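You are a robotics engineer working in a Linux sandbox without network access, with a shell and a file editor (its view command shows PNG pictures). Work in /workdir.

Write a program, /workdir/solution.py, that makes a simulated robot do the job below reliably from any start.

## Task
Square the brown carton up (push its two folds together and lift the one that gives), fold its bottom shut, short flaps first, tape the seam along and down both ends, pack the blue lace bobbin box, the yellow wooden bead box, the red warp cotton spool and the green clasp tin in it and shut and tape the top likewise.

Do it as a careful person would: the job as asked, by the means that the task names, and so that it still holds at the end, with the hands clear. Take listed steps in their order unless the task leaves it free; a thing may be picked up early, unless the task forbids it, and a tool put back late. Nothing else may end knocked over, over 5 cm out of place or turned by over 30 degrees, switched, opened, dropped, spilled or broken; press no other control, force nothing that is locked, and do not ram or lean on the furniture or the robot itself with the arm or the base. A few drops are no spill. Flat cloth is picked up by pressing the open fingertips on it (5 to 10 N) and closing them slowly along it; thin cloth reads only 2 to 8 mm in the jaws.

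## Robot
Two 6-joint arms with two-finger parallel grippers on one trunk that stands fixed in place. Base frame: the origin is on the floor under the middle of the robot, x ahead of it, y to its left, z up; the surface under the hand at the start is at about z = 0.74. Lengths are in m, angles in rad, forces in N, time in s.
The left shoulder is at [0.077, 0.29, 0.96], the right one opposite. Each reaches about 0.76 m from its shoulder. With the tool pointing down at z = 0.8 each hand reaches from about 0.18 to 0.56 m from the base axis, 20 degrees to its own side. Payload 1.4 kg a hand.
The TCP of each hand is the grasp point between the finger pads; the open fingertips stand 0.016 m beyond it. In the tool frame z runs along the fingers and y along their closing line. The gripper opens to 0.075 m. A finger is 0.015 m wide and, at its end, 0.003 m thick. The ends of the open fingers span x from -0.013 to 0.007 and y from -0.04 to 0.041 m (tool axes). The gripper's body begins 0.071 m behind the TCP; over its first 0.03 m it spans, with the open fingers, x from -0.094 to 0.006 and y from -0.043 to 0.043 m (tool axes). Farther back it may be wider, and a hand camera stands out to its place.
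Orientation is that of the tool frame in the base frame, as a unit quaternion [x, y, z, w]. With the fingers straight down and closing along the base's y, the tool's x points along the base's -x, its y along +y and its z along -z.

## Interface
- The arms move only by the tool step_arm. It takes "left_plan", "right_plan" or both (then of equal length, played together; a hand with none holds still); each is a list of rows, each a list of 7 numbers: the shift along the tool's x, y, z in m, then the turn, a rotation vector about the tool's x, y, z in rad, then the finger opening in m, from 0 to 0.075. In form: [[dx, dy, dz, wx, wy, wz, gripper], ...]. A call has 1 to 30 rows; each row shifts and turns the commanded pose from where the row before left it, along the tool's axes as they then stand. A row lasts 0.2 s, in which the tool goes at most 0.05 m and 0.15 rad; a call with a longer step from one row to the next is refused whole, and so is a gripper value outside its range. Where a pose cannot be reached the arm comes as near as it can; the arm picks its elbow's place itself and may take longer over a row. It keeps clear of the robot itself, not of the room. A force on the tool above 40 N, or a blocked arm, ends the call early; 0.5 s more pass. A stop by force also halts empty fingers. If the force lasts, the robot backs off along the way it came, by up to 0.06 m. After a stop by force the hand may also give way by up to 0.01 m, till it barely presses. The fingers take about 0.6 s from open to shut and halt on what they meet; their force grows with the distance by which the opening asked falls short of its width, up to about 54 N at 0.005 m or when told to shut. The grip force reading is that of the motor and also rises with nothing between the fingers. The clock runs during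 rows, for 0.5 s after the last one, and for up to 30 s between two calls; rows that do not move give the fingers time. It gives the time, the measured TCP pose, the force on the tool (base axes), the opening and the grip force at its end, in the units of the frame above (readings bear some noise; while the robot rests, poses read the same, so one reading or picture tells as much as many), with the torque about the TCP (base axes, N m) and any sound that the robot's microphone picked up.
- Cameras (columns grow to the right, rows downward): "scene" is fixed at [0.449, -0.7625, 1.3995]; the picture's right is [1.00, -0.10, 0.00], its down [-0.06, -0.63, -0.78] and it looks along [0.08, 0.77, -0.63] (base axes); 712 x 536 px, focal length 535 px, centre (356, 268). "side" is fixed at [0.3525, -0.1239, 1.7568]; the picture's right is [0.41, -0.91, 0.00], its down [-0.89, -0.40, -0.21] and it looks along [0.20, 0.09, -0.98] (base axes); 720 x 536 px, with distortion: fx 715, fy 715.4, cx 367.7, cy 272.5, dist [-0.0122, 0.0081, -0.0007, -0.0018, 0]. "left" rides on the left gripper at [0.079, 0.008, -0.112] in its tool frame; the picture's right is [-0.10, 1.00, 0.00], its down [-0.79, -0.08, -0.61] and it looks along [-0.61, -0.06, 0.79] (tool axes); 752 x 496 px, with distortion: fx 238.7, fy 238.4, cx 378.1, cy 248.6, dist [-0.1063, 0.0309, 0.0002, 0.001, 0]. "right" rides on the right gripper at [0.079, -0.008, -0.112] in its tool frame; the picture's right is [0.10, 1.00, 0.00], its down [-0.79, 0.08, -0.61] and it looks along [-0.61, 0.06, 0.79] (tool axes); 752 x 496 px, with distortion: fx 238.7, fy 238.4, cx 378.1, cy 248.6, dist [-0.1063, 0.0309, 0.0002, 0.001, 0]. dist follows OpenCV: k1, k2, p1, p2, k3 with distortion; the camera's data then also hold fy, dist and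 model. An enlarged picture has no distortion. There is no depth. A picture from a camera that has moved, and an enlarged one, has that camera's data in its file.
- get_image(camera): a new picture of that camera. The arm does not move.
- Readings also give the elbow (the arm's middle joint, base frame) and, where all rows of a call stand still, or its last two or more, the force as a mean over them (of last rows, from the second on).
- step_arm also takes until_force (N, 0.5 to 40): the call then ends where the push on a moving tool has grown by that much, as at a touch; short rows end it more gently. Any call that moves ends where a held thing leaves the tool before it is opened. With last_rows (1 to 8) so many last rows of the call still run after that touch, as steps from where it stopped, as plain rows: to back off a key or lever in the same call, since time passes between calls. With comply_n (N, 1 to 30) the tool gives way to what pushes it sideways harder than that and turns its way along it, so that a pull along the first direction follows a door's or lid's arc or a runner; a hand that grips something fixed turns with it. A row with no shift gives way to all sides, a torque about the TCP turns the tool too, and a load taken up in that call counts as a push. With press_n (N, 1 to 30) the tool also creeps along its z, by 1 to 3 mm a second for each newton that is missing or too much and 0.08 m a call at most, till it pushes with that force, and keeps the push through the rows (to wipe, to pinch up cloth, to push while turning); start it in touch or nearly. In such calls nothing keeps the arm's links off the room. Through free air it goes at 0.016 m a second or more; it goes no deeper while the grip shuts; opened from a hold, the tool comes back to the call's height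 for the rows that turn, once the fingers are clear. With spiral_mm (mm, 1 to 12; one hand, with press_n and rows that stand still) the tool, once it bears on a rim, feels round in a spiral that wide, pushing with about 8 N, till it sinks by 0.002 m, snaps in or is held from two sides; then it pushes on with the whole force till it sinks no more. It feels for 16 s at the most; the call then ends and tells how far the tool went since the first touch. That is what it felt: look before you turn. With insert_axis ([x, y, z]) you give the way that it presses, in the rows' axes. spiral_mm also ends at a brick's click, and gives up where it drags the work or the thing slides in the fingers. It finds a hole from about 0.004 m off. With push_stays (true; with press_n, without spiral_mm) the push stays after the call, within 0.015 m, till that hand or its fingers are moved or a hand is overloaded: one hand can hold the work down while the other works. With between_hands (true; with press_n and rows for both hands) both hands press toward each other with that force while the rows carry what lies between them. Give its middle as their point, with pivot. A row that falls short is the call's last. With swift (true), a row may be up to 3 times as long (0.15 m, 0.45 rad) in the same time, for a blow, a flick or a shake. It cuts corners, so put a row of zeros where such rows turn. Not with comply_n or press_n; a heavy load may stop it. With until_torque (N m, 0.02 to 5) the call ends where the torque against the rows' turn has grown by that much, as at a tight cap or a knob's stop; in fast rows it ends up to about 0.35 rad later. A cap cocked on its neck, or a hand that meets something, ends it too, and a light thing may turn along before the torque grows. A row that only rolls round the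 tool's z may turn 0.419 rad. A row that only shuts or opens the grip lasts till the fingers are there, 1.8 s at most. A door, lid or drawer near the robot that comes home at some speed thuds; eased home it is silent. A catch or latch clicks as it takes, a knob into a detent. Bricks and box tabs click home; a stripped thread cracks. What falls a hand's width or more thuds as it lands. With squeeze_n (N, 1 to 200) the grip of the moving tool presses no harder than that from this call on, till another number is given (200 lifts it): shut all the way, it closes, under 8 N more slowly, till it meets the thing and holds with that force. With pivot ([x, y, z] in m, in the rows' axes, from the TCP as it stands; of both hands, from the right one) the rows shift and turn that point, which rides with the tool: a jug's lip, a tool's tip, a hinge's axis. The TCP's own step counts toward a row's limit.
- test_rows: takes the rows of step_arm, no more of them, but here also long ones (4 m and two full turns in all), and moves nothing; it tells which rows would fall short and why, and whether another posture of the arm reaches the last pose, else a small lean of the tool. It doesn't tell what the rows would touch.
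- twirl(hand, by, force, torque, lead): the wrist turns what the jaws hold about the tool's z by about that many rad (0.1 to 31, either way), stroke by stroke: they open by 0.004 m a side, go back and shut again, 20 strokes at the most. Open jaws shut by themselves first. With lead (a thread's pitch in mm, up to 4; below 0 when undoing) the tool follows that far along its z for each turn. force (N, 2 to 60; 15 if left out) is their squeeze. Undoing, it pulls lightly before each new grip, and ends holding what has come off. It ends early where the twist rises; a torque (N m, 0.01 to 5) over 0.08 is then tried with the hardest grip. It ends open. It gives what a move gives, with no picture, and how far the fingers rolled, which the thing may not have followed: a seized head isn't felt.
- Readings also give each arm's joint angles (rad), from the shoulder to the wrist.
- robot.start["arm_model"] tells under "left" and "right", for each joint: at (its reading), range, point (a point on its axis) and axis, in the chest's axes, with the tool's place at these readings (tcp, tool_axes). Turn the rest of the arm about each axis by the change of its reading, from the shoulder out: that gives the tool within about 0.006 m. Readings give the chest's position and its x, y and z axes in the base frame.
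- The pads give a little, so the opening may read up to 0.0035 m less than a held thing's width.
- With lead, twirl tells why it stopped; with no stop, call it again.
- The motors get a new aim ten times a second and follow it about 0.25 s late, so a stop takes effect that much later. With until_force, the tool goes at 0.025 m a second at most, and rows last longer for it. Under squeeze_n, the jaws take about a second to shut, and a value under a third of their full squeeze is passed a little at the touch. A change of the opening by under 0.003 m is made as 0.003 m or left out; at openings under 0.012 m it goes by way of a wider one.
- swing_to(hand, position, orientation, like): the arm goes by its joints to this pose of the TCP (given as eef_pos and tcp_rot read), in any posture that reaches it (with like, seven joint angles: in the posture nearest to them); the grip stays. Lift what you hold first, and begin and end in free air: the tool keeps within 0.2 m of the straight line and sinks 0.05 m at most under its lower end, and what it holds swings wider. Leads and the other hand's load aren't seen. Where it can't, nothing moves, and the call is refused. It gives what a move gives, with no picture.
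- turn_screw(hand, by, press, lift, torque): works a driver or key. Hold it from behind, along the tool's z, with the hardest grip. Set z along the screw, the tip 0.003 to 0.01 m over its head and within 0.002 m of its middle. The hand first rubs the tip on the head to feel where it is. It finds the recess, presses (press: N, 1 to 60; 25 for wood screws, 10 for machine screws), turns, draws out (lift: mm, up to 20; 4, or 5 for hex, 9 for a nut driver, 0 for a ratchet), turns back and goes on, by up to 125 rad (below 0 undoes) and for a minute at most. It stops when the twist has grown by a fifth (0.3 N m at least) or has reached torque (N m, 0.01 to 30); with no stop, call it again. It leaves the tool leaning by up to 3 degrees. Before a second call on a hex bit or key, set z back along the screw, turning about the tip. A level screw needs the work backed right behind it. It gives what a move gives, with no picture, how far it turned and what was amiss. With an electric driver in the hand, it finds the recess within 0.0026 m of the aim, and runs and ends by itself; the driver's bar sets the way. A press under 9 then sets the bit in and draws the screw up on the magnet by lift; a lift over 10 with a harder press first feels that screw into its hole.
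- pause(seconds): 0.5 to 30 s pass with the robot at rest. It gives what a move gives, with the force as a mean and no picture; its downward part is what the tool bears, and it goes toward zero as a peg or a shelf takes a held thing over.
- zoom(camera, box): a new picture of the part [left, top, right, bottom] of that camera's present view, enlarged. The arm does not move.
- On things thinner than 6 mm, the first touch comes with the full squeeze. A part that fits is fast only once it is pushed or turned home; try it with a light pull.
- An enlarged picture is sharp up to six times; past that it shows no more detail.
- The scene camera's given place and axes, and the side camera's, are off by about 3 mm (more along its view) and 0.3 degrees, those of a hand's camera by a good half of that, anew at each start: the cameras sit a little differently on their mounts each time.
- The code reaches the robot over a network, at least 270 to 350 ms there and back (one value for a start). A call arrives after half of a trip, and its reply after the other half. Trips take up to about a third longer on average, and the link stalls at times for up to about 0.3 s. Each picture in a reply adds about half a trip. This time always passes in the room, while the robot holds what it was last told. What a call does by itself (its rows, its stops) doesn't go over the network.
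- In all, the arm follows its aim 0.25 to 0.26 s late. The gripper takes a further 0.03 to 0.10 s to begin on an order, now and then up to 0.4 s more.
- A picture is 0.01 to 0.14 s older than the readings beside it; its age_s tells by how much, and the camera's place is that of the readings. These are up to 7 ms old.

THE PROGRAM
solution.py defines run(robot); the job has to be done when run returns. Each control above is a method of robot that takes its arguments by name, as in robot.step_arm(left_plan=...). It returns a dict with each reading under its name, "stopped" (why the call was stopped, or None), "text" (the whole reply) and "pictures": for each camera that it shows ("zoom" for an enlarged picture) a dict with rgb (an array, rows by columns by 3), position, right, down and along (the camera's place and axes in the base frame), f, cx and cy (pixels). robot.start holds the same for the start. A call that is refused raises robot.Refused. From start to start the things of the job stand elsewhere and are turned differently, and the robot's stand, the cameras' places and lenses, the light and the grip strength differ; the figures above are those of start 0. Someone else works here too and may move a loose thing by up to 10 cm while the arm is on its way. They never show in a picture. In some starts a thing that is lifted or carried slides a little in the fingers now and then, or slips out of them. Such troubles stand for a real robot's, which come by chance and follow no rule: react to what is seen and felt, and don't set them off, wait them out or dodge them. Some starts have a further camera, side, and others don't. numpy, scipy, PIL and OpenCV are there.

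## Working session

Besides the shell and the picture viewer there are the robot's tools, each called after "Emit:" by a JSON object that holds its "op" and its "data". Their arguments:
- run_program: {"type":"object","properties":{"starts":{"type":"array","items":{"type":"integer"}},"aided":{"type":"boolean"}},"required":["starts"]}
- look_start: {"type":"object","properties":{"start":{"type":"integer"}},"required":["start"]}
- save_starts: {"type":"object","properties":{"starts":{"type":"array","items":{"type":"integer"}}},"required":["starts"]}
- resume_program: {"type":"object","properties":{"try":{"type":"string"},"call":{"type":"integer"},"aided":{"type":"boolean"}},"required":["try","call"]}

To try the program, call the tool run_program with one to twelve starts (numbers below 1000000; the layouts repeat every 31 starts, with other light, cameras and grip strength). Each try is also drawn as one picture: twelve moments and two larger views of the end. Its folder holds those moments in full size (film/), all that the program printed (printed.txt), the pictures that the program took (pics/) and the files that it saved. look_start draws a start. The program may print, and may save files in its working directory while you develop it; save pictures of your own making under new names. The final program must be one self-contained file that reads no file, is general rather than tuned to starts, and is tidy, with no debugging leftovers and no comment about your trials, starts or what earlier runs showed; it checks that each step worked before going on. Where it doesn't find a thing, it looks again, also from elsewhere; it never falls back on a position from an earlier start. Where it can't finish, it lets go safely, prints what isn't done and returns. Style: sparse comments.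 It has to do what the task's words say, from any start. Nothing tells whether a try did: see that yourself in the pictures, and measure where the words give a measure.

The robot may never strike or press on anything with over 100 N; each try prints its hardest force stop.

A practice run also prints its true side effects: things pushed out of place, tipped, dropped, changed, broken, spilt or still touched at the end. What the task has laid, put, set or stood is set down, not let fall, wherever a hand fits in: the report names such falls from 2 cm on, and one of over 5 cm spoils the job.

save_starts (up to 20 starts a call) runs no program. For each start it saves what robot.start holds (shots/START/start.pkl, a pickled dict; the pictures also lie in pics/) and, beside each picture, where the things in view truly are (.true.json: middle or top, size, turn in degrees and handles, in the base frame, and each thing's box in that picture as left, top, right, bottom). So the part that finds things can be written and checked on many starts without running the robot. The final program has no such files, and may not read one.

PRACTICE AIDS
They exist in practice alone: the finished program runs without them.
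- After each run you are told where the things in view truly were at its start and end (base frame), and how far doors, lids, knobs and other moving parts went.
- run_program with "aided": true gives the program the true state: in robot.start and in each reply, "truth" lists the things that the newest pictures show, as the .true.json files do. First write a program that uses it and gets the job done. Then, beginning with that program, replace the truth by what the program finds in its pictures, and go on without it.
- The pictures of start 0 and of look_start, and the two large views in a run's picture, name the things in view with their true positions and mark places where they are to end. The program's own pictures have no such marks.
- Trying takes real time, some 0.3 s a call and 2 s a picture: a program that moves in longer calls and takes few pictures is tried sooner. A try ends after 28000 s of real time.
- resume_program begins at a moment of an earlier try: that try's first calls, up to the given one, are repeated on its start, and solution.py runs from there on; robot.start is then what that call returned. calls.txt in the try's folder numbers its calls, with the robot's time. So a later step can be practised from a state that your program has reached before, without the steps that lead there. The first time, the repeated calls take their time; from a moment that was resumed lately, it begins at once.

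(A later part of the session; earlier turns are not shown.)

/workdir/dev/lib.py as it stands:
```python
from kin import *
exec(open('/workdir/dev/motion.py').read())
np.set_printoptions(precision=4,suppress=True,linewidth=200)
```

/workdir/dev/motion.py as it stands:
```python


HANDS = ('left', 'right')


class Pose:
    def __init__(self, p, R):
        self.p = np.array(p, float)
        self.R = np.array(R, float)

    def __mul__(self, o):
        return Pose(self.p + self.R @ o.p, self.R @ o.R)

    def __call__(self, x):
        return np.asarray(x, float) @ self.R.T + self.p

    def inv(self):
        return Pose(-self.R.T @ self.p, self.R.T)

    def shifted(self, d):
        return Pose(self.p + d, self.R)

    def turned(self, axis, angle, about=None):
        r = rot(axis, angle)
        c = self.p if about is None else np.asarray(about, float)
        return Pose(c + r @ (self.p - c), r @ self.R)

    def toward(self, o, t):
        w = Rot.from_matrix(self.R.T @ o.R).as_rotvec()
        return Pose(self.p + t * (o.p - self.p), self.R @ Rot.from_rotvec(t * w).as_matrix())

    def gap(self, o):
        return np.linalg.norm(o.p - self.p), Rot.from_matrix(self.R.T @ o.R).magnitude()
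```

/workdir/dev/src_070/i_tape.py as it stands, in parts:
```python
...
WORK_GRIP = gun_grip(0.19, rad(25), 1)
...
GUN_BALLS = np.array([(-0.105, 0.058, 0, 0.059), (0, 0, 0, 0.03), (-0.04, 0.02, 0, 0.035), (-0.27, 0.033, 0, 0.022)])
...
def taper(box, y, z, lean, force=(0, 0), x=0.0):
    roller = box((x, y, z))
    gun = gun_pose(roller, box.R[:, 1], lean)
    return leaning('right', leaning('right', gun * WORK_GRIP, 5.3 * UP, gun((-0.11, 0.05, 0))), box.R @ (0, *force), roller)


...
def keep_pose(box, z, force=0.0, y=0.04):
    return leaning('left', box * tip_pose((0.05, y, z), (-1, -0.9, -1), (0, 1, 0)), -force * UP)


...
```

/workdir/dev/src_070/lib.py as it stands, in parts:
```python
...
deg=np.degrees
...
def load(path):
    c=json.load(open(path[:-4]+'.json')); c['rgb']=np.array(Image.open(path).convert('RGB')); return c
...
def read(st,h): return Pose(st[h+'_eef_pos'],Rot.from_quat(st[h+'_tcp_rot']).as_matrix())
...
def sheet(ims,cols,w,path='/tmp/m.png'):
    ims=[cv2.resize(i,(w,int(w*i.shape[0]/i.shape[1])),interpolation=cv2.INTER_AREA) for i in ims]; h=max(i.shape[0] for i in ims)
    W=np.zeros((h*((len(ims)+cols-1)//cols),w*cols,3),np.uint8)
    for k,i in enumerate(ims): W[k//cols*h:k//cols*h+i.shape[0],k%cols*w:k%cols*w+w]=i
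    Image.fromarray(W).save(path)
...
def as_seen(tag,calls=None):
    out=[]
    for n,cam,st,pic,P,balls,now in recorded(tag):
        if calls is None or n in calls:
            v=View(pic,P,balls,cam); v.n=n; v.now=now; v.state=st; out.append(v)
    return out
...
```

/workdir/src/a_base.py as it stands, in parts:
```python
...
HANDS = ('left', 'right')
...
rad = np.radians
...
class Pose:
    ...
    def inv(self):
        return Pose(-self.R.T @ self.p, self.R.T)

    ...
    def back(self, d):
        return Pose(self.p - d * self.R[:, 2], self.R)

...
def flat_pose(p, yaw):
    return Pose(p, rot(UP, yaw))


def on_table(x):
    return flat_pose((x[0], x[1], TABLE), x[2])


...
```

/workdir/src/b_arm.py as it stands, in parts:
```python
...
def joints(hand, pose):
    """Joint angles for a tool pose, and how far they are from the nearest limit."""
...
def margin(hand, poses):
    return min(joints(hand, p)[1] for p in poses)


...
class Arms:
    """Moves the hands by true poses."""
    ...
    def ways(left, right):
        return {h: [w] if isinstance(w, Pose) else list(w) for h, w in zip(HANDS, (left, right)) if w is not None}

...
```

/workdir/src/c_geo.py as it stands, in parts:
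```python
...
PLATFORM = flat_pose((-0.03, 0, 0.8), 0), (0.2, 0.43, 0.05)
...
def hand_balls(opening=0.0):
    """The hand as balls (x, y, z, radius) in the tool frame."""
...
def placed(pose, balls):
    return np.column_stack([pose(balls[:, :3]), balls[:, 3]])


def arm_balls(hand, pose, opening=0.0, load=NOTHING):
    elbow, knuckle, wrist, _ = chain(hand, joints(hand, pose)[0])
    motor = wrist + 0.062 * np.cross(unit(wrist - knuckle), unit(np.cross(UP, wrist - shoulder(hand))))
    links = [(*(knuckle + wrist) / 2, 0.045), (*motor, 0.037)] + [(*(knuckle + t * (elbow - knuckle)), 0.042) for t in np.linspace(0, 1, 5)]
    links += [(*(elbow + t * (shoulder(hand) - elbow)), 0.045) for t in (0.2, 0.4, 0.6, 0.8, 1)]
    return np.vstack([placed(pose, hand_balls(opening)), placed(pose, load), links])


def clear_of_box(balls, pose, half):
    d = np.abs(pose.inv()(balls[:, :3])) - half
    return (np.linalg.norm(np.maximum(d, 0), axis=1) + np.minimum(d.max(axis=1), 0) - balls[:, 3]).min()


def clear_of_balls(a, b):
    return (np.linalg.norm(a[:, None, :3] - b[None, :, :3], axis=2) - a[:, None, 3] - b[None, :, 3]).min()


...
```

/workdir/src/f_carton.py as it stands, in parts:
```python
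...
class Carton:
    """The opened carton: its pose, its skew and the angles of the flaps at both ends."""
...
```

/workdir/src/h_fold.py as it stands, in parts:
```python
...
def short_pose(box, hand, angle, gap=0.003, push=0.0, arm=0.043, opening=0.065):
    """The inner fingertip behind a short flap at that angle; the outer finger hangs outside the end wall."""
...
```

```bash
cd /workdir; for s in 5 1 3 12 15; do echo "-- $s"; awk '/STEP 13/,/STEP 14/' runs/071_start$s/log.txt | awk '/gone/{f=1} f' | grep -E '^#|TRUE|tips' | cut -c1-130 | sed -n '3,11p;14,14p'; grep -h -B1 'gone' runs/071_start$s/log.txt | grep TRUE | tail -1; done
```

```text
-- 5
#553 t979 l [492 -65 840] e[19 6 -7|2 -3 3] F[6 3 0] o0.0 
#553 t979 r [371 -165 840] e[-23 -3 -6|0 5 1] F[-6 -2 3] o0.0 
#554 t981 l [493 -59 898] e[7 2 -9|1 -0 1] F[3 -1 -3] o0.0 
#554 t981 r [376 -172 840] e[-10 -2 -3|0 2 1] F[-1 -1 -1] o0.0 
#555 t985 l [435 -105 853] e[6 -7 16|-4 -2 -2] F[-1 3 8] o0.0 
#555 t985 r [375 -173 838] e[-11 -3 -5|-0 2 1] F[-7 -1 1] o0.0 
   long tips [array([ 0.0235,  0.0176, -0.0004]), array([-0.0503,  0.0184, -0.0202])]
#557 t990 l [473 -72 910] e[3 1 -4|-0 -0 0] F[-5 2 0] o0.0 
#557 t990 r [358 -188 915] e[1 -2 -3|-1 -0 -0] F[3 0 -1] o0.0 
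   TRUE  [ 0.464 -0.115  0.791] 32 bb=90 bt=1 bw=91 fb=90 ft=51 lb=90 lt=88 lw=89 rb=90 rt=86 rw=89
   TRUE  [ 0.429 -0.149  0.791] 39 bb=90 bt=-1 bw=93 fb=90 ft=0 lb=90 lt=85 lw=87 rb=90 rt=84 rw=87
-- 1
#478 t899 l [497 -69 847] e[22 5 -0|2 -4 4] F[9 2 -0] o0.0 
#478 t899 r [369 -167 841] e[-26 -1 -6|0 6 1] F[-8 -2 3] o0.0 
#479 t900 l [493 -63 903] e[6 1 -3|1 -1 1] F[2 1 -2] o0.0 
#479 t900 r [373 -174 837] e[-15 -1 -6|-0 3 0] F[0 -1 -0] o0.0 
#480 t904 l [430 -107 851] e[-0 -6 14|-3 -1 -1] F[-0 0 6] o0.0 
#480 t904 r [381 -175 840] e[-7 -2 -3|-1 1 0] F[0 -2 -2] o0.0 
   long tips [array([ 0.0194,  0.0228, -0.0024]), array([-0.0462,  0.0161, -0.018 ])]
#482 t910 l [472 -77 917] e[0 0 3|-0 0 0] F[-4 2 -0] o0.0 
#482 t910 r [357 -192 916] e[-1 -2 -2|-0 -0 -0] F[2 -0 0] o0.0 
   TRUE  [ 0.4665 -0.126   0.791 ] 35 bb=90 bt=6 bw=91 fb=90 ft=50 lb=90 lt=88 lw=89 rb=90 rt=86 rw=89
   TRUE  [ 0.431 -0.152  0.791] 39 bb=90 bt=0 bw=93 fb=90 ft=0 lb=90 lt=85 lw=87 rb=90 rt=83 rw=87
-- 3
#484 t931 l [495 -68 843] e[23 5 -4|2 -4 4] F[8 4 -1] o0.0 
#484 t931 r [367 -165 844] e[-25 -0 -3|1 6 2] F[-6 -4 4] o0.0 
#485 t932 l [493 -63 900] e[8 1 -6|1 -1 1] F[1 0 -2] o0.0 
#485 t932 r [372 -173 840] e[-12 -0 -3|0 3 1] F[-0 -1 -1] o0.0 
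#486 t937 l [429 -108 851] e[2 -7 14|-3 -1 -1] F[-1 2 8] o0.0 
#486 t937 r [378 -174 840] e[-7 -2 -3|-0 1 1] F[1 -0 -2] o0.0 
   long tips [array([ 0.0201,  0.0202, -0.0027]), array([-0.0457,  0.0166, -0.0178])]
#488 t942 l [470 -77 913] e[2 -1 -1|0 -0 0] F[-5 2 -0] o0.0 
#488 t942 r [355 -190 917] e[-0 -2 -1|-0 0 0] F[1 0 1] o0.0 
   TRUE  [ 0.4575 -0.1265  0.791 ] 36 bb=90 bt=3 bw=91 fb=90 ft=50 lb=90 lt=88 lw=89 rb=90 rt=86 rw=89
   TRUE  [ 0.4255 -0.1505  0.791 ] 39 bb=90 bt=-0 bw=93 fb=90 ft=-0 lb=90 lt=85 lw=87 rb=90 rt=83 rw=87
-- 12
#507 t893 l [476 -75 847] e[4 -1 -1|0 -1 1] F[-1 2 0] o0.0 
#507 t893 r [388 -158 857] e[-4 8 10|4 0 2] F[-7 1 8] o0.0 
#508 t894 l [487 -66 903] e[3 -2 -3|0 0 0] F[1 0 -2] o0.0 
#508 t894 r [387 -162 856] e[2 12 13|5 -1 1] F[2 3 7] o0.0 
#509 t898 l [431 -111 854] e[4 -9 17|-3 -2 -1] F[-0 -1 6] o0.0 
#509 t898 r [387 -163 856] e[2 11 13|5 -1 1] F[1 5 4] o0.0 
   long tips [array([ 0.0206,  0.0176, -0.0001]), array([-0.0297,  0.0215, -0.0007])]
#511 t904 l [471 -77 915] e[3 -0 1|-0 0 0] F[-2 2 -1] o0.0 
#511 t904 r [359 -190 917] e[2 0 -0|-1 -0 -0] F[3 -1 -1] o0.0 
   TRUE  [ 0.425  -0.1545  0.791 ] 42 bb=90 bt=53 bw=90 fb=90 ft=48 lb=90 lt=87 lw=90 rb=90 rt=87 rw=90
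   TRUE  [ 0.4275 -0.152   0.791 ] 40 bb=90 bt=1 bw=93 fb=90 ft=0 lb=90 lt=85 lw=87 rb=90 rt=83 rw=87
-- 15
#452 t824 l [477 -73 845] e[4 1 -3|0 -0 1] F[3 0 -2] o0.0 
#452 t824 r [389 -159 858] e[-6 7 11|4 1 1] F[-5 -2 10] o0.0 
#453 t825 l [487 -64 903] e[2 0 -3|0 0 1] F[0 -1 -2] o0.0 
#453 t825 r [388 -163 858] e[1 11 15|5 -1 1] F[-2 3 4] o0.0 
#454 t830 l [432 -109 851] e[4 -7 14|-3 -1 -1] F[-2 2 8] o0.0 
#454 t830 r [388 -165 858] e[0 9 15|5 -1 1] F[2 2 4] o0.0 
   long tips [array([ 0.0217,  0.0195, -0.0025]), array([-0.032 ,  0.0208,  0.0004])]
#456 t835 l [472 -77 915] e[2 0 0|-0 0 0] F[-4 0 -0] o0.0 
#456 t835 r [358 -193 919] e[0 -2 1|-0 0 -1] F[3 -0 -0] o0.0 
   TRUE  [ 0.428  -0.1525  0.791 ] 40 bb=90 bt=53 bw=91 fb=90 ft=50 lb=90 lt=87 lw=89 rb=90 rt=88 rw=89
   TRUE  [ 0.429 -0.153  0.791] 40 bb=90 bt=0 bw=93 fb=90 ft=0 lb=90 lt=85 lw=87 rb=90 rt=83 rw=87
```

```bash
cd /workdir; for d in runs/071_*; do echo "$(basename $d) $(grep -h -B1 'gone' $d/log.txt | grep TRUE | cut -c34-140 | sed 's/bb=90//;s/fb=90//;s/lb=90//;s/rb=90//' | tr '\n' '|')"; done; awk '/STEP 14/,0' runs/071_start5/log.txt | grep -E '^#63[0-9]' | cut -c1-330; grep -n "^63[3-5]" runs/071_start5/calls.txt | cut -c1-200
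```

```text
071_start1 ] 44 bb=-4 bt=1 bw=93 fb=1 ft=1 lb=102 lt=0 lw=87 rb=103 rt=-0 rw=87|9  bt=0 bw=93  ft=0  lt=85 lw=87  rt=83 rw=87|
071_start10 
071_start11 4 bb=-2 bt=0 bw=93 fb=-1 ft=1 lb=102 lt=0 lw=87 rb=102 rt=0 rw=87|0  bt=-1 bw=93  ft=-0  lt=85 lw=87  rt=83 rw=87|
071_start12 ] 44 bb=-4 bt=1 bw=93 fb=1 ft=0 lb=102 lt=0 lw=87 rb=102 rt=-0 rw=87|] 40  bt=1 bw=93  ft=0  lt=85 lw=87  rt=83 rw=87|
071_start13 ] 43 bb=-2 bt=0 bw=93 fb=0 ft=0 lb=101 lt=0 lw=87 rb=102 rt=-0 rw=87|] 40  bt=-1 bw=93  ft=-0  lt=85 lw=87  rt=82 rw=87|
071_start14 ] 45 bb=-2 bt=1 bw=93 fb=1 ft=1 lb=104 lt=0 lw=87 rb=104 rt=-0 rw=87|] 39  bt=1 bw=93  ft=-0  lt=85 lw=87  rt=83 rw=87|
071_start15 ] 43 bb=-2 bt=0 bw=93 fb=1 ft=1 lb=102 lt=0 lw=87 rb=103 rt=0 rw=87|0  bt=0 bw=93  ft=0  lt=85 lw=87  rt=83 rw=87|
071_start3 3 bb=-2 bt=1 bw=93 fb=1 ft=1 lb=102 lt=0 lw=87 rb=103 rt=0 rw=87|] 39  bt=-0 bw=93  ft=-0  lt=85 lw=87  rt=83 rw=87|
071_start4 0 bb=-3 bt=2 bw=92 fb=1 ft=0 lb=98 lt=1 lw=88 rb=96 rt=0 rw=88|] 40  bt=0 bw=93  ft=-0  lt=85 lw=87  rt=82 rw=87|
071_start5 4 bb=-2 bt=0 bw=93 fb=1 ft=0 lb=102 lt=0 lw=87 rb=102 rt=-0 rw=87|9  bt=-1 bw=93  ft=0  lt=85 lw=87  rt=84 rw=87|
071_start6 ] 43 bb=-3 bt=1 bw=93 fb=1 ft=1 lb=102 lt=0 lw=87 rb=102 rt=-0 rw=87|
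071_start9 ] 44 bb=-2 bt=0 bw=93 fb=1 ft=1 lb=102 lt=0 lw=87 rb=103 rt=0 rw=87|0  bt=1 bw=93  ft=0  lt=85 lw=87  rt=83 rw=87|
#630 t1111 l [380 -64 854] e[17 -22 22|-6 -5 -0] F[-1 2 17] o59.8 ['heard: rip, rip, rip']
#630 t1111 r [453 -153 1052] e[6 -2 10|0 -3 0] F[-2 -1 0] o21.9 
#631 t1113 l [382 -66 884] e[-0 -1 -3|0 -0 0] F[-0 0 -2] o60.0 
#632 t1116 l [456 -65 886] e[1 -0 1|0 -1 0] F[-6 2 -0] o0.0 
#633 t1118 l [454 -64 854] e[-6 -14 25|-6 2 -1] F[4 -1 14] o0.0 
#634 t1124 r [323 23 1031] e[11 -25 11|7 6 -0] F[-1 -6 -5] o21.9 ['right hand out of reach, approached as far as the arm can: row 27 (row 27: the arm would meet the other arm; s', 'heard: rip, rip, rip']
#634 t1124 r [323 23 1031] e[39 -59 62|22 16 -0] F[-1 -6 -5] o21.9 ['right hand out of reach, approached as far as the arm can: row 27 (row 27: the arm would meet the other arm; s', 'heard: rip, rip, rip']
#635 t1126 l [452 -67 861] e[-3 -3 7|-2 1 -0] F[4 -1 5] o7.6 ['the left forearm leant on something, up to 4 N']
#636 t1128 l [462 -19 912] e[-0 -0 -3|1 -0 0] F[-5 0 -2] o8.0 
#638 t1131 r [362 -91 1118] e[67 -107 17|20 15 1] F[2 2 -2] o21.9 
#639 t1137 r [491 -573 913] e[51 17 -55|-3 -3 17] F[1 -1 -3] o21.9 ['right hand out of reach, approached as far as the arm can: row 24 (row 24: joint 4 at its end (1 is at the sho', 'heard: snap']
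#639 t1137 r [491 -573 913] e[66 -2 81|-10 -19 16] F[1 -1 -3] o21.9 ['right hand out of reach, approached as far as the arm can: row 24 (row 24: joint 4 at its end (1 is at the sho', 'heard: snap']
633:633 1118.2 s step_arm
634:634 1124.5 s step_arm
635:635 1126.1 s step_arm
```

```bash
cd /workdir; cat src/lib.py | head -72; sed -n '120,190p' src/dev.py; ls runs/071_start5 | head -40
```

```text
import sys, json, glob, pickle, os
from PIL import Image
for f in sorted(glob.glob('/workdir/src/[a-w]_*.py')):
    exec(compile(open(f).read(), f, 'exec'))
np.set_printoptions(precision=4,suppress=True,linewidth=200)
deg=np.degrees
def log(*a): pass
def load(path):
    c=json.load(open(path[:-4]+'.json')); c['rgb']=np.array(Image.open(path).convert('RGB')); return c
def start_of(s):
    st=pickle.load(open(f'/workdir/shots/{s}/start.pkl','rb'))
    return st,{t['name']:t for c in st['pictures'] for t in json.load(open(f'/workdir/shots/{s}/pics/000_{c}.true.json'))['things']}
def read(st,h): return Pose(st[h+'_eef_pos'],Rot.from_quat(st[h+'_tcp_rot']).as_matrix())
def flat_true(T):
    t=T['brown carton back wall']; v=-unit(vec(*t['axis'][:2],0)); u=np.cross(v,UP)
    a,b=[vec(*T[f'brown carton back {n} flap']['centre']) for n in('bottom','top')] if 'brown carton back top flap' in T and 'brown carton back bottom flap' in T else (0*v,v)
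    return flat_pose(vec(*t['centre'][:2],TABLE)-0.07*u,bearing(v))
def overlay(sights,scale=1):
    ims={}
    for view,pose,solids,tint,others in sights:
        im=ims.setdefault(id(view),cv2.resize(view.rgb.astype(np.uint8),None,fx=scale,fy=scale,interpolation=cv2.INTER_CUBIC))
        w,n=outline(view,pose,solids,others)
        if not len(w): continue
        uv=view.project(w@np.vstack(solids),pose); e=edge_profiles(view,uv,n,tint,1).max(axis=1)
        for p,g in zip(uv,e): cv2.circle(im,tuple(int(v) for v in ((p+0.5)*scale-0.5)*16),16,(0,255,0) if g>0.5 else (255,0,255),-1,cv2.LINE_AA,4)
    return list(ims.values())
def sheet(ims,cols,w,path='/tmp/m.png'):
    ims=[cv2.resize(i,(w,int(w*i.shape[0]/i.shape[1])),interpolation=cv2.INTER_AREA) for i in ims]; h=max(i.shape[0] for i in ims)
    W=np.zeros((h*((len(ims)+cols-1)//cols),w*cols,3),np.uint8)
    for k,i in enumerate(ims): W[k//cols*h:k//cols*h+i.shape[0],k%cols*w:k%cols*w+w]=i
    Image.fromarray(W).save(path)
def run_dir(tag):
    return sorted(glob.glob(f'/workdir/runs/{tag}*'))[-1]
def recorded(tag):
    d=run_dir(tag); V=pickle.load(open(d+'/views.pkl','rb')); out=[]
    files=sorted(glob.glob(d+'/pics/*.png'),key=lambda f:int(os.path.basename(f).split('_')[0]))
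    metas={f:json.load(open(f[:-4]+'.json')) for f in files}
    for n,cam,st,meta,p,R,balls,now in V:
        f=next(f for f in files if (n==0)==('/000_' in f) and np.allclose(metas[f]['position'],meta['position'],atol=2e-4) and abs(metas[f]['f']-meta['f'])<0.2); files.remove(f)
        pic=dict(meta); pic['rgb']=np.array(Image.open(f).convert('RGB')); out.append((n,cam,st,pic,Pose(p,R),balls,now))
    return out
def resurvey(tag):
    R=recorded(tag)
    class B: pass
    b=B(); b.start=dict(R[0][2]); b.start['pictures']={r[1]:r[3] for r in R if r[0]==0}
    A=Robot(b); views=[]
    for n,cam,st,pic,*_ in R:
        if n>21: break
        A.state=st; views.append(A.view(cam,pic))
    T={}
    for r in R[:16][::-1]: T.update(r[6])
    return A,views,T
def as_seen(tag,calls=None):
    out=[]
    for n,cam,st,pic,P,balls,now in recorded(tag):
        if calls is None or n in calls:
            v=View(pic,P,balls,cam); v.n=n; v.now=now; v.state=st; out.append(v)
    return out
def paint_fit(fit,scale=1):
    return overlay([(v,fit.camera(k),s,p,o) for k,v in enumerate(fit.views) for s,p,o in fit.shapes(fit.x)],scale)
def crop(view,im,centre,size):
    s=im.shape[1]/view.rgb.shape[1]; u,v=view.project(np.array([centre]))[0]*s; w=size*view.focal[0]/np.linalg.norm(centre-view.pose.p)*s
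    M=np.array([[150/w,0,150-150*u/w],[0,150/w,150-150*v/w]]); return cv2.warpAffine(im,M,(300,300),flags=cv2.INTER_AREA)

def true_of(*a): pass
def truth(*a): pass
def state_of(tag, name):
    import base64, zlib, io
    class U(pickle.Unpickler):
        def persistent_load(self, n): return globals()[n]
    n, state, cams, tr, saved = U(io.BytesIO(zlib.decompress(base64.b64decode(open(run_dir(tag)+f'/ck_{name}.txt').read())))).load()
    A = Robot.__new__(Robot); A.__dict__.update(state); return A
def dumps(x):
    import io
    class P(pickle.Pickler):
        def persistent_id(self, o):
            if isinstance(o, type) and globals().get(o.__name__) is o:
                return o.__name__
    f = io.BytesIO(); P(f, protocol=2).dump(x)
    return f.getvalue()


def loads(b):
    import io
    class U(pickle.Unpickler):
        def persistent_load(self, name):
            return globals()[name]
    return U(io.BytesIO(b)).load()


def mark(arms, name, **saved):
    if not REC or REC[-1][0] != arms.robot.n:
        arms.move(right=arms.cmd['right'])
    data = (arms.robot.n, {k: v for k, v in arms.__dict__.items() if k not in ('robot', 'state')}, CAMS, arms.robot.truth, saved)
    open(f'ck_{name}.txt', 'w').write(base64.b64encode(zlib.compress(dumps(data))).decode())
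    pickle.dump(REC, open('rec.pkl', 'wb'))
    log(f'== MARK {name} call {arms.robot.n}')



_view = Robot.view
VIEWS = []


def view(self, camera, pic):
    v = _view(self, camera, pic)
    VIEWS.append((self.robot.n, camera, {k: x for k, x in self.state.items() if k not in ('pictures', 'truth', 'arm_model')},
                  {k: x for k, x in pic.items() if k != 'rgb'}, v.pose.p, v.pose.R, v.balls, dict(self.robot.now)))
    pickle.dump(VIEWS, open('views.pkl', 'wb'))
    return v


Robot.view = view

FAKE = False


def where(A, cam=None, **k):
    G = A.carton.pose.inv() * A.read('right') * WORK_GRIP.inv()
    msg = f"   roller {np.round(G.p * 1000)} lean {np.degrees(np.arctan2(-G.R[1, 0], -G.R[2, 0])):.0f} side {np.degrees(np.arcsin(G.R[0, 0])):.0f} yaw {np.degrees(np.arcsin(G.R[1, 2])):.0f}"
    if cam:
        th = show(A, cam, **k)
        if 'red tape gun' in th:
            c = A.carton.pose.inv()(th['red tape gun']['centre'])
            msg += f" true-est centre {np.round((c - G((-0.1415, 0.0505, 0))) * 1000)}"
    log(msg)


def true_box(A):
    t = A.robot.now
    g = lambda n: vec(*t[n]['centre']) if n in t else None
    l, r, f, b = g('brown carton left wall'), g('brown carton right wall'), g('brown carton'), g('brown carton back wall')
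    c = (l + r) / 2 if l is not None and r is not None else (f + b) / 2 if b is not None and f is not None else None
    if c is None or f is None:
        return log('   BOX ?', l, r, f, b)
    x = unit(c - f)
    log('   BOX', c, 'roll', round(np.degrees(np.arctan2(-x[2], np.hypot(x[0], x[1])))), 'left', l, 'right', r)


def true_of(A, name):
    t = A.robot.now.get({'gun': 'red tape gun'}.get(name, name))
    return t and (t['centre'], t.get('yaw'), t.get('tilt'))
WATCH = False
calls.txt
ck_s0.txt
ck_s1.txt
ck_s10.txt
ck_s11.txt
ck_s12.txt
ck_s13.txt
ck_s2.txt
ck_s3.txt
ck_s4.txt
ck_s5.txt
ck_s6.txt
ck_s7.txt
ck_s8.txt
ck_s9.txt
film
film.png
log.txt
pics
printed.txt
rec.pkl
solution.py
views.pkl
```

```bash
cd /workdir; cat > /tmp/t.py <<'EOF'
exec(open('/workdir/src/lib.py').read())
def apart(box, keep):
    at=lambda *a,**k: taper(box,*a,**k)
    way=[at(-0.02, 0.013, 10, (0.5, -8)),at(0.04, 0.013, 15, (0.5, -7)), at(0.09, 0.013, 20, (0.5, -6)), at(0.108, 0.013, 25, (0, -2)), at(0.13, 0.008, 35), at(0.13, -0.015, 58),at(0.113, -0.06, 58, (-3, -0.5)),at(0.113,-0.06,26,(-3,0)),at(0.14, -0.055, 40), at(0.15, 0, 30), at(0.13, 0.06, 20)]
    L=arm_balls('left',keep(box),0); out=[]
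    for p in way:
        R=arm_balls('right',p,0.022)
        d=np.linalg.norm(L[:,None,:3]-R[None,:,:3],axis=2)-L[:,None,3]-R[None,:,3]
        i,j=np.unravel_index(d.argmin(),d.shape)
        G=placed(p*WORK_GRIP.inv(),GUN_BALLS)
        out.append(f'{d.min()*1000:.0f}({i-len(L)},{j-len(R)})g{clear_of_balls(G,L)*1000:.0f}')
    return ' '.join(out)+f' mL{deg(margin("left",[keep(box)])):.0f} mR{deg(margin("right",way)):.0f}'
for x,y,a in (0.435,-0.139,35.4),(0.43,-0.145,42),(0.43,-0.145,48),(0.43,-0.145,38),(0.42,-0.147,46),(0.43,-0.16,42):
    box=on_table((x,y,rad(a)))*flat_pose((0,0,0.103),0)
    print(x,y,a,apart(box,lambda b:keep_pose(b,0.003,12)))
print(len(hand_balls()), hand_balls()[-12:])
EOF
python3 /tmp/t.py; grep -h -A3 -E 'STEP (5|14) ' runs/07[01]_*/log.txt | grep carton | cut -c1-50 | tr '\n' ' '; python3 - <<'EOF'
import pickle
R=pickle.load(open('/workdir/runs/071_start5/views.pkl','rb'))
print([ (r[0],r[1]) for r in R if 615<r[0]<660])
EOF
```

```text
0.435 -0.139 35.4 133(-36,-35)g69 109(-10,-34)g46 78(-9,-34)g45 63(-8,-34)g41 45(-8,-34)g32 26(-5,-36)g17 53(-4,-11)g42 75(-7,-22)g26 41(-5,-22)g31 44(-8,-34)g34 71(-8,-34)g44 mL11 mR21
0.43 -0.145 42 133(-36,-35)g67 114(-10,-34)g45 90(-9,-34)g45 78(-9,-34)g39 68(-8,-34)g47 74(-5,-36)g47 88(-16,-35)g40 98(-9,-34)g24 89(-5,-22)g32 66(-8,-34)g48 84(-8,-34)g41 mL26 mR24
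0.43 -0.145 48 134(-36,-35)g67 119(-10,-34)g45 102(-9,-34)g45 88(-9,-34)g38 86(-9,-48)g45 112(-5,-36)g45 87(-16,-35)g39 99(-38,-49)g22 98(-16,-35)g31 85(-8,-34)g47 98(-9,-34)g39 mL39 mR27
0.43 -0.145 38 133(-36,-35)g68 111(-10,-34)g46 83(-9,-34)g45 72(-9,-34)g40 56(-8,-34)g42 48(-5,-36)g39 77(-4,-11)g41 87(-8,-25)g25 63(-5,-22)g33 54(-8,-34)g42 76(-8,-34)g43 mL18 mR22
0.42 -0.147 46 134(-36,-35)g67 118(-10,-34)g45 100(-9,-34)g44 86(-9,-34)g38 84(-8,-34)g46 104(-4,-20)g46 87(-16,-35)g40 98(-38,-49)g23 98(-16,-35)g31 82(-8,-34)g48 95(-8,-34)g40 mL39 mR24
0.43 -0.16 42 134(-36,-35)g67 115(-10,-34)g45 93(-9,-34)g45 80(-9,-34)g39 70(-8,-34)g47 81(-5,-36)g47 88(-16,-35)g40 99(-9,-34)g24 93(-7,-39)g32 68(-8,-34)g48 90(-8,-34)g41 mL24 mR24
37 [[-0.006  0.031 -0.085  0.013]
 [-0.044  0.031 -0.085  0.013]
 [-0.082  0.031 -0.085  0.013]
 [-0.006  0.    -0.085  0.013]
 [-0.082  0.    -0.085  0.013]
 [-0.044  0.    -0.115  0.033]
 [-0.044  0.    -0.14   0.033]
 [-0.044  0.    -0.17   0.045]
 [ 0.079  0.    -0.112  0.02 ]
 [ 0.05   0.    -0.12   0.008]
 [ 0.025  0.    -0.127  0.008]
 [ 0.     0.    -0.133  0.008]]
   carton [ 0.4298 -0.1442  0.7048] [40.  0. -3. -    carton [ 0.4359 -0.169   0.0458] [  3.   0.   3    carton [ 0.4307 -0.1442  0.7164] [41.  0. -3. -    carton [ 0.432  -0.1425  0.7104] [41.  0. -3. -    carton [ 0.4284 -0.1615  0.0844] [  5.   0.   2    carton [ 0.4301 -0.1435  0.6924] [40.  0. -3. -    carton [ 0.4299 -0.1471  0.7378] [42.  0. -3. -    carton [ 0.4314 -0.1431  0.7165] [41.  0. -3. -    carton [ 0.4404 -0.1868  0.1204] [  7.   0.   2    carton [ 0.4336 -0.1453  0.7364] [42.  0. -3. -    carton [ 0.4383 -0.1853  0.1112] [  6.   0.   2    carton [ 0.43   -0.1425  0.7193] [41. -0. -3. -    carton [ 0.4355 -0.177   0.0562] [  3.   0.   3    carton [ 0.428  -0.1467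  0.7824] [45.  0. -3. 5    carton [ 0.4334 -0.1452  0.712 ] [41.  0.  1. 5    carton [ 0.4311 -0.1429  0.7697] [44.  0. -3. 5    carton [ 0.4197 -0.1498  0.7192] [41.  0.  0. 5    carton [ 0.4286 -0.1466  0.7683] [44.  0. -3. 5    carton [ 0.4259 -0.154   0.7309] [42.  0.  0. 4    carton [ 0.4285 -0.1481  0.7713] [44.  0. -4. 5    carton [ 0.4242 -0.1517  0.7215] [41. -0. -0. 5    carton [ 0.4246 -0.1466  0.7826] [45.  0. -3. 4    carton [ 0.4312 -0.1441  0.669 ] [38.  0.  0. 4    carton [ 0.4299 -0.1471  0.7653] [44.  0. -3. 5    carton [ 0.4288 -0.1522  0.7083] [41. -0.  0. 4    carton [ 0.4255 -0.1453  0.7754] [44.  0. -4. 5    carton [ 0.4235 -0.1478  0.8007] [46.  0.  1. 5    carton [ 0.4179 -0.1524  0.7251] [42.  0. -3. 5    carton [ 0.4307 -0.1465  0.6941] [40. -0.  0. 4    carton [ 0.4348 -0.1421  0.7736] [44.  0. -3. 5    carton [ 0.435  -0.1391  0.6197] [36.  0.  1. 5    carton [ 0.4314 -0.1463  0.7666] [44.  0. -3. 5    carton [ 0.4326 -0.1465  0.7752] [44.  0. -3. 5    carton [ 0.4298 -0.153   0.6957] [40. -0.  0. 4 [(621, 'left'), (622, 'right'), (623, 'scene'), (624, 'side'), (655, 'left'), (656, 'right'), (657, 'scene'), (658, 'side')]
```

```bash
cd /workdir; cat > /tmp/t.py <<'EOF'
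exec(open('/workdir/src/lib.py').read())
class Rec:
    def __init__(s,c):
        s.carton=c; s.cmd={}; s.rows=[]; s.heard='snap'; s.things={}; s.grip={'left':0.06,'right':0.03}; s.doubts=[]
    def move(s,left=None,right=None,**k):
        w=Arms.ways(left,right)
        for i in range(max(map(len,w.values()),default=0)):
            for h in w: s.cmd[h]=w[h][min(i,len(w[h])-1)]
            s.rows.append(dict(s.cmd))
    def pause(s,*a): pass
    def read(s,h): return s.cmd[h]
def approach(A,grip,**p): A.move(**p)
def go(A,boxes,grip=None,**p): A.move(**p)
def take_gun(A): pass
def lay_gun(A): pass
def rest(A,h): pass
def where(A): pass
def summary(A):
    m={h:min(deg(joints(h,r[h])[1]) for r in A.rows if h in r) for h in HANDS}
    ap=min(clear_of_balls(*[arm_balls(h,r[h],0.02) for h in HANDS]) for r in A.rows if len(r)==2)
    pl=min(clear_of_box(arm_balls(h,r[h],0.02),*PLATFORM) for r in A.rows for h in r)
    return f"L{m['left']:.0f} R{m['right']:.0f} ap{ap*1000:.0f} pl{pl*1000:.0f}"
for x,y in (0.43,-0.145),(0.41,-0.16),(0.45,-0.13),(0.45,-0.165),(0.41,-0.125):
  for a in 36,39,42,45,48,51,54,57:
    out=[]
    for f in fold_long,tape:
        A=Rec(Carton(on_table((x,y,rad(a)))*flat_pose((0,0,0.103),0))); f(A); out.append(summary(A))
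    box=on_table((x,y,rad(a)))*flat_pose((0,0,0.103),0)
    sh=[min(deg(joints(h,p)[1]) for p in [short_pose(box,h,157,0.0015,opening=0.02),short_pose(box,h,115),short_pose(box,h,70).back(0.05)]) for h in HANDS]
    print(x,y,a,' | '.join(out),'| short',np.round(sh))
EOF
python3 /tmp/t.py
```

```text
0.43 -0.145 36 L28 R34 ap20 pl65 | L6 R20 ap35 pl46 | short [37. 37.]
0.43 -0.145 39 L35 R37 ap20 pl65 | L14 R22 ap54 pl44 | short [32. 34.]
0.43 -0.145 42 L42 R41 ap20 pl65 | L21 R24 ap62 pl43 | short [28. 30.]
0.43 -0.145 45 L45 R44 ap20 pl65 | L28 R25 ap62 pl43 | short [23. 26.]
0.43 -0.145 48 L44 R46 ap20 pl65 | L35 R27 ap61 pl42 | short [18. 21.]
0.43 -0.145 51 L41 R45 ap20 pl65 | L41 R24 ap61 pl42 | short [14. 17.]
0.43 -0.145 54 L39 R43 ap20 pl65 | L46 R21 ap61 pl42 | short [ 9. 13.]
0.43 -0.145 57 L36 R39 ap20 pl65 | L48 R16 ap61 pl42 | short [5. 9.]
0.41 -0.16 36 L34 R32 ap20 pl65 | L13 R18 ap51 pl44 | short [33. 37.]
0.41 -0.16 39 L41 R35 ap20 pl65 | L20 R19 ap62 pl43 | short [28. 35.]
0.41 -0.16 42 L44 R38 ap20 pl65 | L27 R21 ap62 pl43 | short [24. 32.]
0.41 -0.16 45 L45 R42 ap20 pl65 | L34 R22 ap62 pl43 | short [19. 29.]
0.41 -0.16 48 L42 R45 ap20 pl65 | L41 R23 ap61 pl43 | short [15. 26.]
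0.41 -0.16 51 L39 R44 ap20 pl65 | L46 R21 ap61 pl42 | short [10. 22.]
0.41 -0.16 54 L37 R40 ap20 pl65 | L48 R17 ap61 pl36 | short [ 5. 19.]
0.41 -0.16 57 L34 R37 ap20 pl65 | L47 R13 ap62 pl31 | short [ 1. 16.]
0.45 -0.13 36 L21 R37 ap20 pl65 | L-1 R23 ap18 pl54 | short [41. 31.]
0.45 -0.13 39 L28 R41 ap20 pl65 | L7 R24 ap38 pl51 | short [36. 27.]
0.45 -0.13 42 L35 R44 ap20 pl65 | L14 R26 ap58 pl49 | short [32. 22.]
0.45 -0.13 45 L42 R47 ap20 pl65 | L22 R28 ap62 pl47 | short [27. 18.]
0.45 -0.13 48 L45 R47 ap20 pl65 | L29 R30 ap62 pl46 | short [22. 13.]
0.45 -0.13 51 L44 R46 ap20 pl65 | L36 R28 ap61 pl45 | short [18.  9.]
0.45 -0.13 54 L41 R45 ap20 pl65 | L42 R24 ap61 pl44 | short [13.  5.]
0.45 -0.13 57 L38 R41 ap20 pl65 | L47 R20 ap61 pl44 | short [8. 1.]
0.45 -0.165 36 L16 R40 ap20 pl65 | L-4 R24 ap31 pl53 | short [34. 29.]
0.45 -0.165 39 L23 R44 ap20 pl65 | L3 R26 ap53 pl50 | short [31. 25.]
0.45 -0.165 42 L30 R47 ap20 pl65 | L10 R28 ap62 pl48 | short [28. 20.]
0.45 -0.165 45 L37 R46 ap20 pl65 | L17 R28 ap62 pl47 | short [24. 16.]
0.45 -0.165 48 L43 R45 ap20 pl65 | L24 R25 ap61 pl45 | short [20. 12.]
0.45 -0.165 51 L41 R43 ap20 pl65 | L29 R21 ap61 pl44 | short [15.  8.]
0.45 -0.165 54 L39 R39 ap20 pl65 | L35 R16 ap61 pl44 | short [10.  4.]
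0.45 -0.165 57 L36 R35 ap20 pl65 | L37 R12 ap61 pl44 | short [ 6. -0.]
0.41 -0.125 36 L37 R29 ap20 pl65 | L17 R17 ap33 pl44 | short [36. 41.]
0.41 -0.125 39 L39 R32 ap20 pl65 | L24 R19 ap52 pl44 | short [31. 38.]
0.41 -0.125 42 L41 R35 ap20 pl65 | L32 R20 ap62 pl43 | short [27. 35.]
0.41 -0.125 45 L44 R38 ap20 pl65 | L39 R22 ap62 pl43 | short [22. 32.]
0.41 -0.125 48 L45 R42 ap20 pl65 | L42 R23 ap61 pl43 | short [17. 29.]
0.41 -0.125 51 L42 R46 ap20 pl65 | L43 R25 ap61 pl42 | short [12. 26.]
0.41 -0.125 54 L39 R45 ap20 pl65 | L45 R24 ap61 pl36 | short [ 8. 22.]
0.41 -0.125 57 L37 R43 ap20 pl65 | L48 R21 ap61 pl31 | short [ 3. 18.]
```

```bash
cd /workdir; awk '/STEP 14/,0' runs/071_start9/log.txt | grep -v '^#.* l ' | cut -c1-150 | grep -E 'heard|roller|spot|taped|o2[0-9]\.|TRUE' | head -64
```

```text
   TRUE  [ 0.431  -0.1535  0.791 ] 40 bb=90 bt=53 bw=90 fb=90 ft=50 lb=90 lt=87 lw=90 rb=90 rt=87 rw=90
   spot gun [ 0.4306 -0.5319  1.0199] [ 0.4355 -0.5223  1.0263] 0.61 98 ([0.439, -0.522, 0.769], 58.0, 0)
#524 t962 r [427 -576 766] e[-0 -3 2|-0 0 -0] F[-2 4 3] o21.6 
#525 t964 r [430 -587 902] e[0 -9 -9|-2 1 0] F[2 -4 -5] o22.0 
#533 t980 r [539 -324 998] e[-9 -2 -10|0 4 -1] F[0 -1 -2] o22.0 
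#534 t984 r [528 -260 974] e[22 -28 -4|-10 -6 -4] F[6 -6 -4] o22.0 
   roller [  -0. -106.  -60.] lean -2 side -0 yaw 0
#535 t988 r [530 -260 1015] e[23 -29 -8|-9 -6 -4] F[4 -4 -8] o22.0 
#536 t993 r [450 -167 1051] e[7 -3 8|-0 -3 -0] F[2 -0 2] o22.0 
   roller [  1. -27.  13.] lean 11 side 0 yaw -0
#540 t1007 r [289 23 1010] e[-4 -2 -10|-0 3 1] F[-0 -0 -2] o21.6 
#541 t1010 r [260 57 959] e[-2 1 -10|1 2 2] F[0 -3 -3] o21.6 
#542 t1012 r [269 50 915] e[-6 17 -8|7 3 4] F[-4 3 -2] o21.6 
   roller [  3. 116. -60.] lean 57 side 1 yaw -1
#543 t1015 r [296 21 951] e[-9 20 -9|6 4 4] F[-1 6 -6] o21.6 
#544 t1016 r [306 9 962] e[-11 20 -8|5 4 4] F[-8 5 -3] o21.6 
#545 t1018 r [315 0 969] e[-13 22 -8|3 4 6] F[-11 8 -2] o21.6 
#546 t1020 r [327 -14 977] e[-13 19 -7|4 4 5] F[-3 3 -3] o21.6 
#547 t1024 r [331 -26 1094] e[-5 -4 -16|-2 3 0] F[-1 -2 -7] o21.6 
#549 t1033 r [424 -582 879] e[-1 -9 -3|-3 1 1] F[-4 6 -4] o21.6 
#550 t1035 r [429 -573 809] e[4 -0 7|1 -2 0] F[-2 1 3] o21.6 
#551 t1036 r [431 -570 791] e[6 3 17|3 -2 -1] F[1 -4 11] o21.6 
#552 t1038 r [430 -569 788] e[5 3 27|4 -3 -2] F[-3 -5 21] o21.6 
   TRUE  [ 0.441  -0.1565  0.791 ] 40 bb=90 bt=53 bw=90 fb=90 ft=53 lb=90 lt=87 lw=90 rb=90 rt=87 rw=90
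   taped [ 0.0024 -0.0018 -0.0003]
   TRUE  [ 0.441  -0.1565  0.791 ] 40 bb=90 bt=53 bw=90 fb=90 ft=53 lb=90 lt=87 lw=90 rb=90 rt=87 rw=90
   spot gun [ 0.4355 -0.5223  1.0263] [ 0.4443 -0.5167  1.0026] 0.68 110 ([0.447, -0.516, 0.769], 56.0, 0)
#577 t1074 r [433 -569 764] e[-0 -2 2|-0 -0 -0] F[2 -5 4] o21.6 
#578 t1077 r [432 -574 902] e[-1 -7 -10|-2 1 0] F[3 -4 -5] o21.6 
#586 t1092 r [554 -328 1004] e[-3 -2 -5|-0 1 -1] F[2 -2 1] o24.0 
#587 t1097 r [542 -255 998] e[27 -19 20|-7 -11 -2] F[1 -5 5] o21.6 
   roller [  25. -107.  -37.] lean -1 side 5 yaw -2
#588 t1100 r [539 -259 1022] e[23 -24 -1|-9 -9 -2] F[2 -4 -8] o21.6 ['heard: rip']
#589 t1105 r [469 -193 1049] e[17 -26 7|-10 -7 -2] F[8 -6 -3] o22.0 
   roller [-17. -84.  15.] lean 21 side -3 yaw 2
#593 t1119 r [297 24 1014] e[-6 2 -7|2 3 1] F[1 -1 -2] o21.6 ['heard: snap']
#594 t1122 r [268 57 961] e[-4 4 -8|4 2 1] F[-3 -3 -4] o21.6 
#595 t1125 r [282 34 918] e[-3 3 -5|3 2 1] F[-4 1 0] o21.6 
   roller [-13.  97. -48.] lean 61 side -2 yaw 3
#596 t1127 r [310 -2 952] e[-5 -1 -8|2 2 -0] F[-3 2 -5] o21.6 
#597 t1129 r [322 -15 962] e[-5 -1 -8|1 2 -0] F[-2 0 -7] o21.6 
#598 t1130 r [333 -29 969] e[-5 -4 -9|-0 2 -1] F[-5 0 -1] o21.6 
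#599 t1132 r [345 -40 977] e[-4 -5 -8|-1 2 -1] F[-4 3 0] o21.6 
#600 t1136 r [340 -26 1098] e[-5 -1 -12|-1 2 -0] F[-2 -0 -7] o21.6 
#602 t1146 r [428 -577 874] e[-5 -10 -8|-4 2 1] F[1 -3 -4] o21.6 
#603 t1148 r [427 -578 795] e[-6 -11 -7|-4 2 1] F[-0 0 -2] o21.6 
#604 t1149 r [428 -578 767] e[-5 -11 -7|-4 2 1] F[-1 -0 -2] o21.6 
#605 t1150 r [428 -577 760] e[-5 -10 -1|-3 2 1] F[-5 2 7] o21.6 
   TRUE  [ 0.4755 -0.068   0.791 ] 6 bb=90 bt=42 bw=90 fb=90 ft=53 lb=90 lt=87 lw=90 rb=90 rt=87 rw=90
   taped [-0.0005  0.0019  0.0082]
   TRUE  [ 0.4755 -0.068   0.791 ] 6 bb=90 bt=42 bw=90 fb=90 ft=53 lb=90 lt=87 lw=90 rb=90 rt=87 rw=90
   TRUE  [ 0.438  -0.1445  0.791 ] 42 bb=90 bt=49 bw=90 fb=90 ft=53 lb=90 lt=87 lw=90 rb=90 rt=87 rw=90
   spot gun [ 0.4443 -0.5167  1.0026] [ 0.451  -0.506   1.0442] 0.28 44 ([0.47, -0.481, 0.769], 58.0, 0)
   spots [(array([ 0.465, -0.485]), np.float64(1.1)), (array([ 0.405, -0.655]), np.float64(0.72)), (array([ 0.38, -0.12]), np.float64(0.34))]
   spot gun [ 0.4671 -0.4796  1.0304] [ 0.4655 -0.482   1.0308] 0.7 118 ([0.47, -0.481, 0.769], 58.0, 0)
#652 t1225 r [456 -534 764] e[-0 -2 2|-0 -0 -0] F[-0 -1 4] o21.6 
#653 t1227 r [454 -540 903] e[-1 -8 -9|-2 1 0] F[-0 1 -5] o21.6 
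#661 t1244 r [551 -308 998] e[-9 -0 -11|1 3 -1] F[-2 0 -1] o21.6 
#662 t1248 r [537 -247 975] e[22 -27 -3|-10 -8 -3] F[6 -6 -3] o21.6 
   roller [   0. -109.  -60.] lean -1 side 0 yaw -1
#663 t1252 r [539 -246 1019] e[24 -27 -4|-9 -8 -3] F[4 -5 -7] o21.6 ['heard: rip, snap, rip']
#664 t1257 r [457 -155 1055] e[8 -2 12|-0 -4 0] F[4 -1 4] o21.6 
   roller [  4. -30.  17.] lean 12 side 1 yaw -0
#668 t1271 r [287 29 1009] e[-5 0 -11|0 2 1] F[1 -0 -2] o21.6 ['heard: rip, rip, rip, rip']
```

```bash
cd /workdir; cat > /tmp/t.py <<'EOF'
exec(open('/workdir/src/lib.py').read())
ims=[]
for tag in '071_start9','071_start11','071_start12':
    for v in as_seen(tag):
        if v.name=='right' and 0.019<v.state['right_opening']<0.0235 and v.state['right_eef_pos'][2]>0.85 and v.state['left_opening']>0.05:
            print(tag,v.n,v.state['right_opening'],v.state['right_eef_pos'],v.now.get('red tape gun'))
            ims.append(v.rgb.astype(np.uint8))
sheet(ims,3,600)
EOF
python3 /tmp/t.py | cut -c1-260; grep -B6 -A14 'SETBACK' runs/071_start11/log.txt | cut -c1-200
```

```text
071_start9 197 0.0216 [0.4203, -0.5964, 0.9037] {'name': 'red tape gun', 'centre': [0.431, -0.536, 0.9], 'size': [0.307, 0.125, 0.058], 'yaw': 58.0, 'tilt': 3, 'foot_top_z': [0.863, 0.938], 'handles': [[0.397, -0.624, 0.905]]}
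071_start9 528 0.022 [0.4336, -0.5922, 0.9044] {'name': 'red tape gun', 'centre': [0.442, -0.536, 0.865], 'size': [0.307, 0.125, 0.058], 'yaw': 60.0, 'tilt': 11, 'foot_top_z': [0.805, 0.926], 'handles': [[0.411, -0.624, 0.883]]}
071_start9 581 0.0216 [0.4356, -0.5793, 0.9055] {'name': 'red tape gun', 'centre': [0.447, -0.52, 0.904], 'size': [0.307, 0.125, 0.058], 'yaw': 57.0, 'tilt': 2, 'foot_top_z': [0.869, 0.938], 'handles': [[0.411, -0.607, 0.907]]}
071_start9 656 0.0216 [0.4583, -0.5459, 0.9059] {'name': 'red tape gun', 'centre': [0.469, -0.484, 0.904], 'size': [0.307, 0.125, 0.058], 'yaw': 59.0, 'tilt': 2, 'foot_top_z': [0.869, 0.939], 'handles': [[0.436, -0.573, 0.908]]}
071_start11 191 0.0217 [0.4291, -0.5924, 0.9004] {'name': 'red tape gun', 'centre': [0.429, -0.539, 0.898], 'size': [0.307, 0.125, 0.058], 'yaw': 61.0, 'tilt': 6, 'foot_top_z': [0.856, 0.94], 'handles': [[0.399, -0.629, 0.904]]}
071_start11 522 0.0217 [0.4325, -0.5883, 0.902] {'name': 'red tape gun', 'centre': [0.427, -0.534, 0.896], 'size': [0.307, 0.125, 0.058], 'yaw': 67.0, 'tilt': 9, 'foot_top_z': [0.848, 0.945], 'handles': [[0.407, -0.626, 0.906]]}
071_start12 200 0.0218 [0.4153, -0.5874, 0.9009] {'name': 'red tape gun', 'centre': [0.426, -0.536, 0.905], 'size': [0.307, 0.125, 0.058], 'yaw': 58.0, 'tilt': 2, 'foot_top_z': [0.871, 0.939], 'handles': [[0.391, -0.625, 0.907]]}
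071_start12 531 0.0218 [0.417, -0.5872, 0.8992] {'name': 'red tape gun', 'centre': [0.422, -0.533, 0.902], 'size': [0.307, 0.125, 0.058], 'yaw': 64.0, 'tilt': 6, 'foot_top_z': [0.862, 0.942], 'handles': [[0.397, -0.625, 0.907]]}
   spot gun [ 0.4292 -0.5296  1.0006] [ 0.4294 -0.5322  1.0211] 0.64 111 ([0.425, -0.527, 0.769], 58.0, 0)
#168 t304 r [410 -596 797] e[-2 -1 3|-0 0 0] F[-3 3 1] o49.9 
#169 t306 r [419 -585 763] e[-1 -3 2|-1 0 0] F[-2 -4 6] o49.9 
#170 t308 r [418 -584 762] e[-2 -1 2|-0 1 0] F[-1 -2 5] o21.7 
   !!MARGIN right 1.4 call 171 row 6 [-51.  58.  42.  87.  64.  72.]
#171 t309 r [420 -584 847] e[-6 8 -63|3 3 0] F[-0 0 -2] o0.0 ['stopped in row 5 (right hand): the held thing left the tool; the commanded pose is now the measured one']
!!SETBACK seal the gun slipped from the fingers
#172 t310 l [358 59 1040] e[0 0 -0|-0 -0 -0] F[-1 -0 -1] o75.1 
#173 t312 l [343 102 1099] e[0 1 -1|0 -0 0] F[2 -2 2] o75.1 
#175 t314 r [420 -584 847] e[0 -0 -0|0 0 0] F[-0 0 0] o8.1 
#176 t316 r [407 -605 917] e[2 -1 -4|0 1 -0] F[-1 0 -2] o8.1 
#178 t322 l [356 59 1040] e[-1 0 0|-0 0 -0] F[0 0 1] o75.1 
#178 t322 r [293 -226 1051] e[0 0 0|0 0 0] F[2 -0 2] o75.1 
   carton [ 0.4312 -0.1426  0.7709] [44.  0. -3. 52. 53. 90. 89. -0. -1. -2. -1.] 0.79
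   TRUE  [ 0.429  -0.1425  0.86  ] 44 bb=50 bt=1 bw=93 fb=53 ft=1 lb=95 lt=0 lw=87 rb=91 rt=0 rw=87
#183 t329 r [400 -613 833] e[-3 -3 3|-0 0 0] F[-4 7 1] o49.9 
   spot gun [ 0.4294 -0.5322  1.0211] [ 0.4316 -0.5342  1.0464] 0.64 108 ([0.427, -0.528, 0.769], 59.0, 0)
#185 t331 r [413 -600 796] e[-3 -3 2|-0 0 0] F[2 -3 -1] o49.9 
#186 t333 r [423 -588 764] e[-1 -4 3|-1 -0 0] F[-0 -3 3] o49.9 
#187 t334 r [423 -586 763] e[-1 -2 3|-0 0 -0] F[1 -3 3] o21.7 
   !!MARGIN right 1.4 call 188 row 6 [-51.  58.  42.  87.  64.  70.]
```

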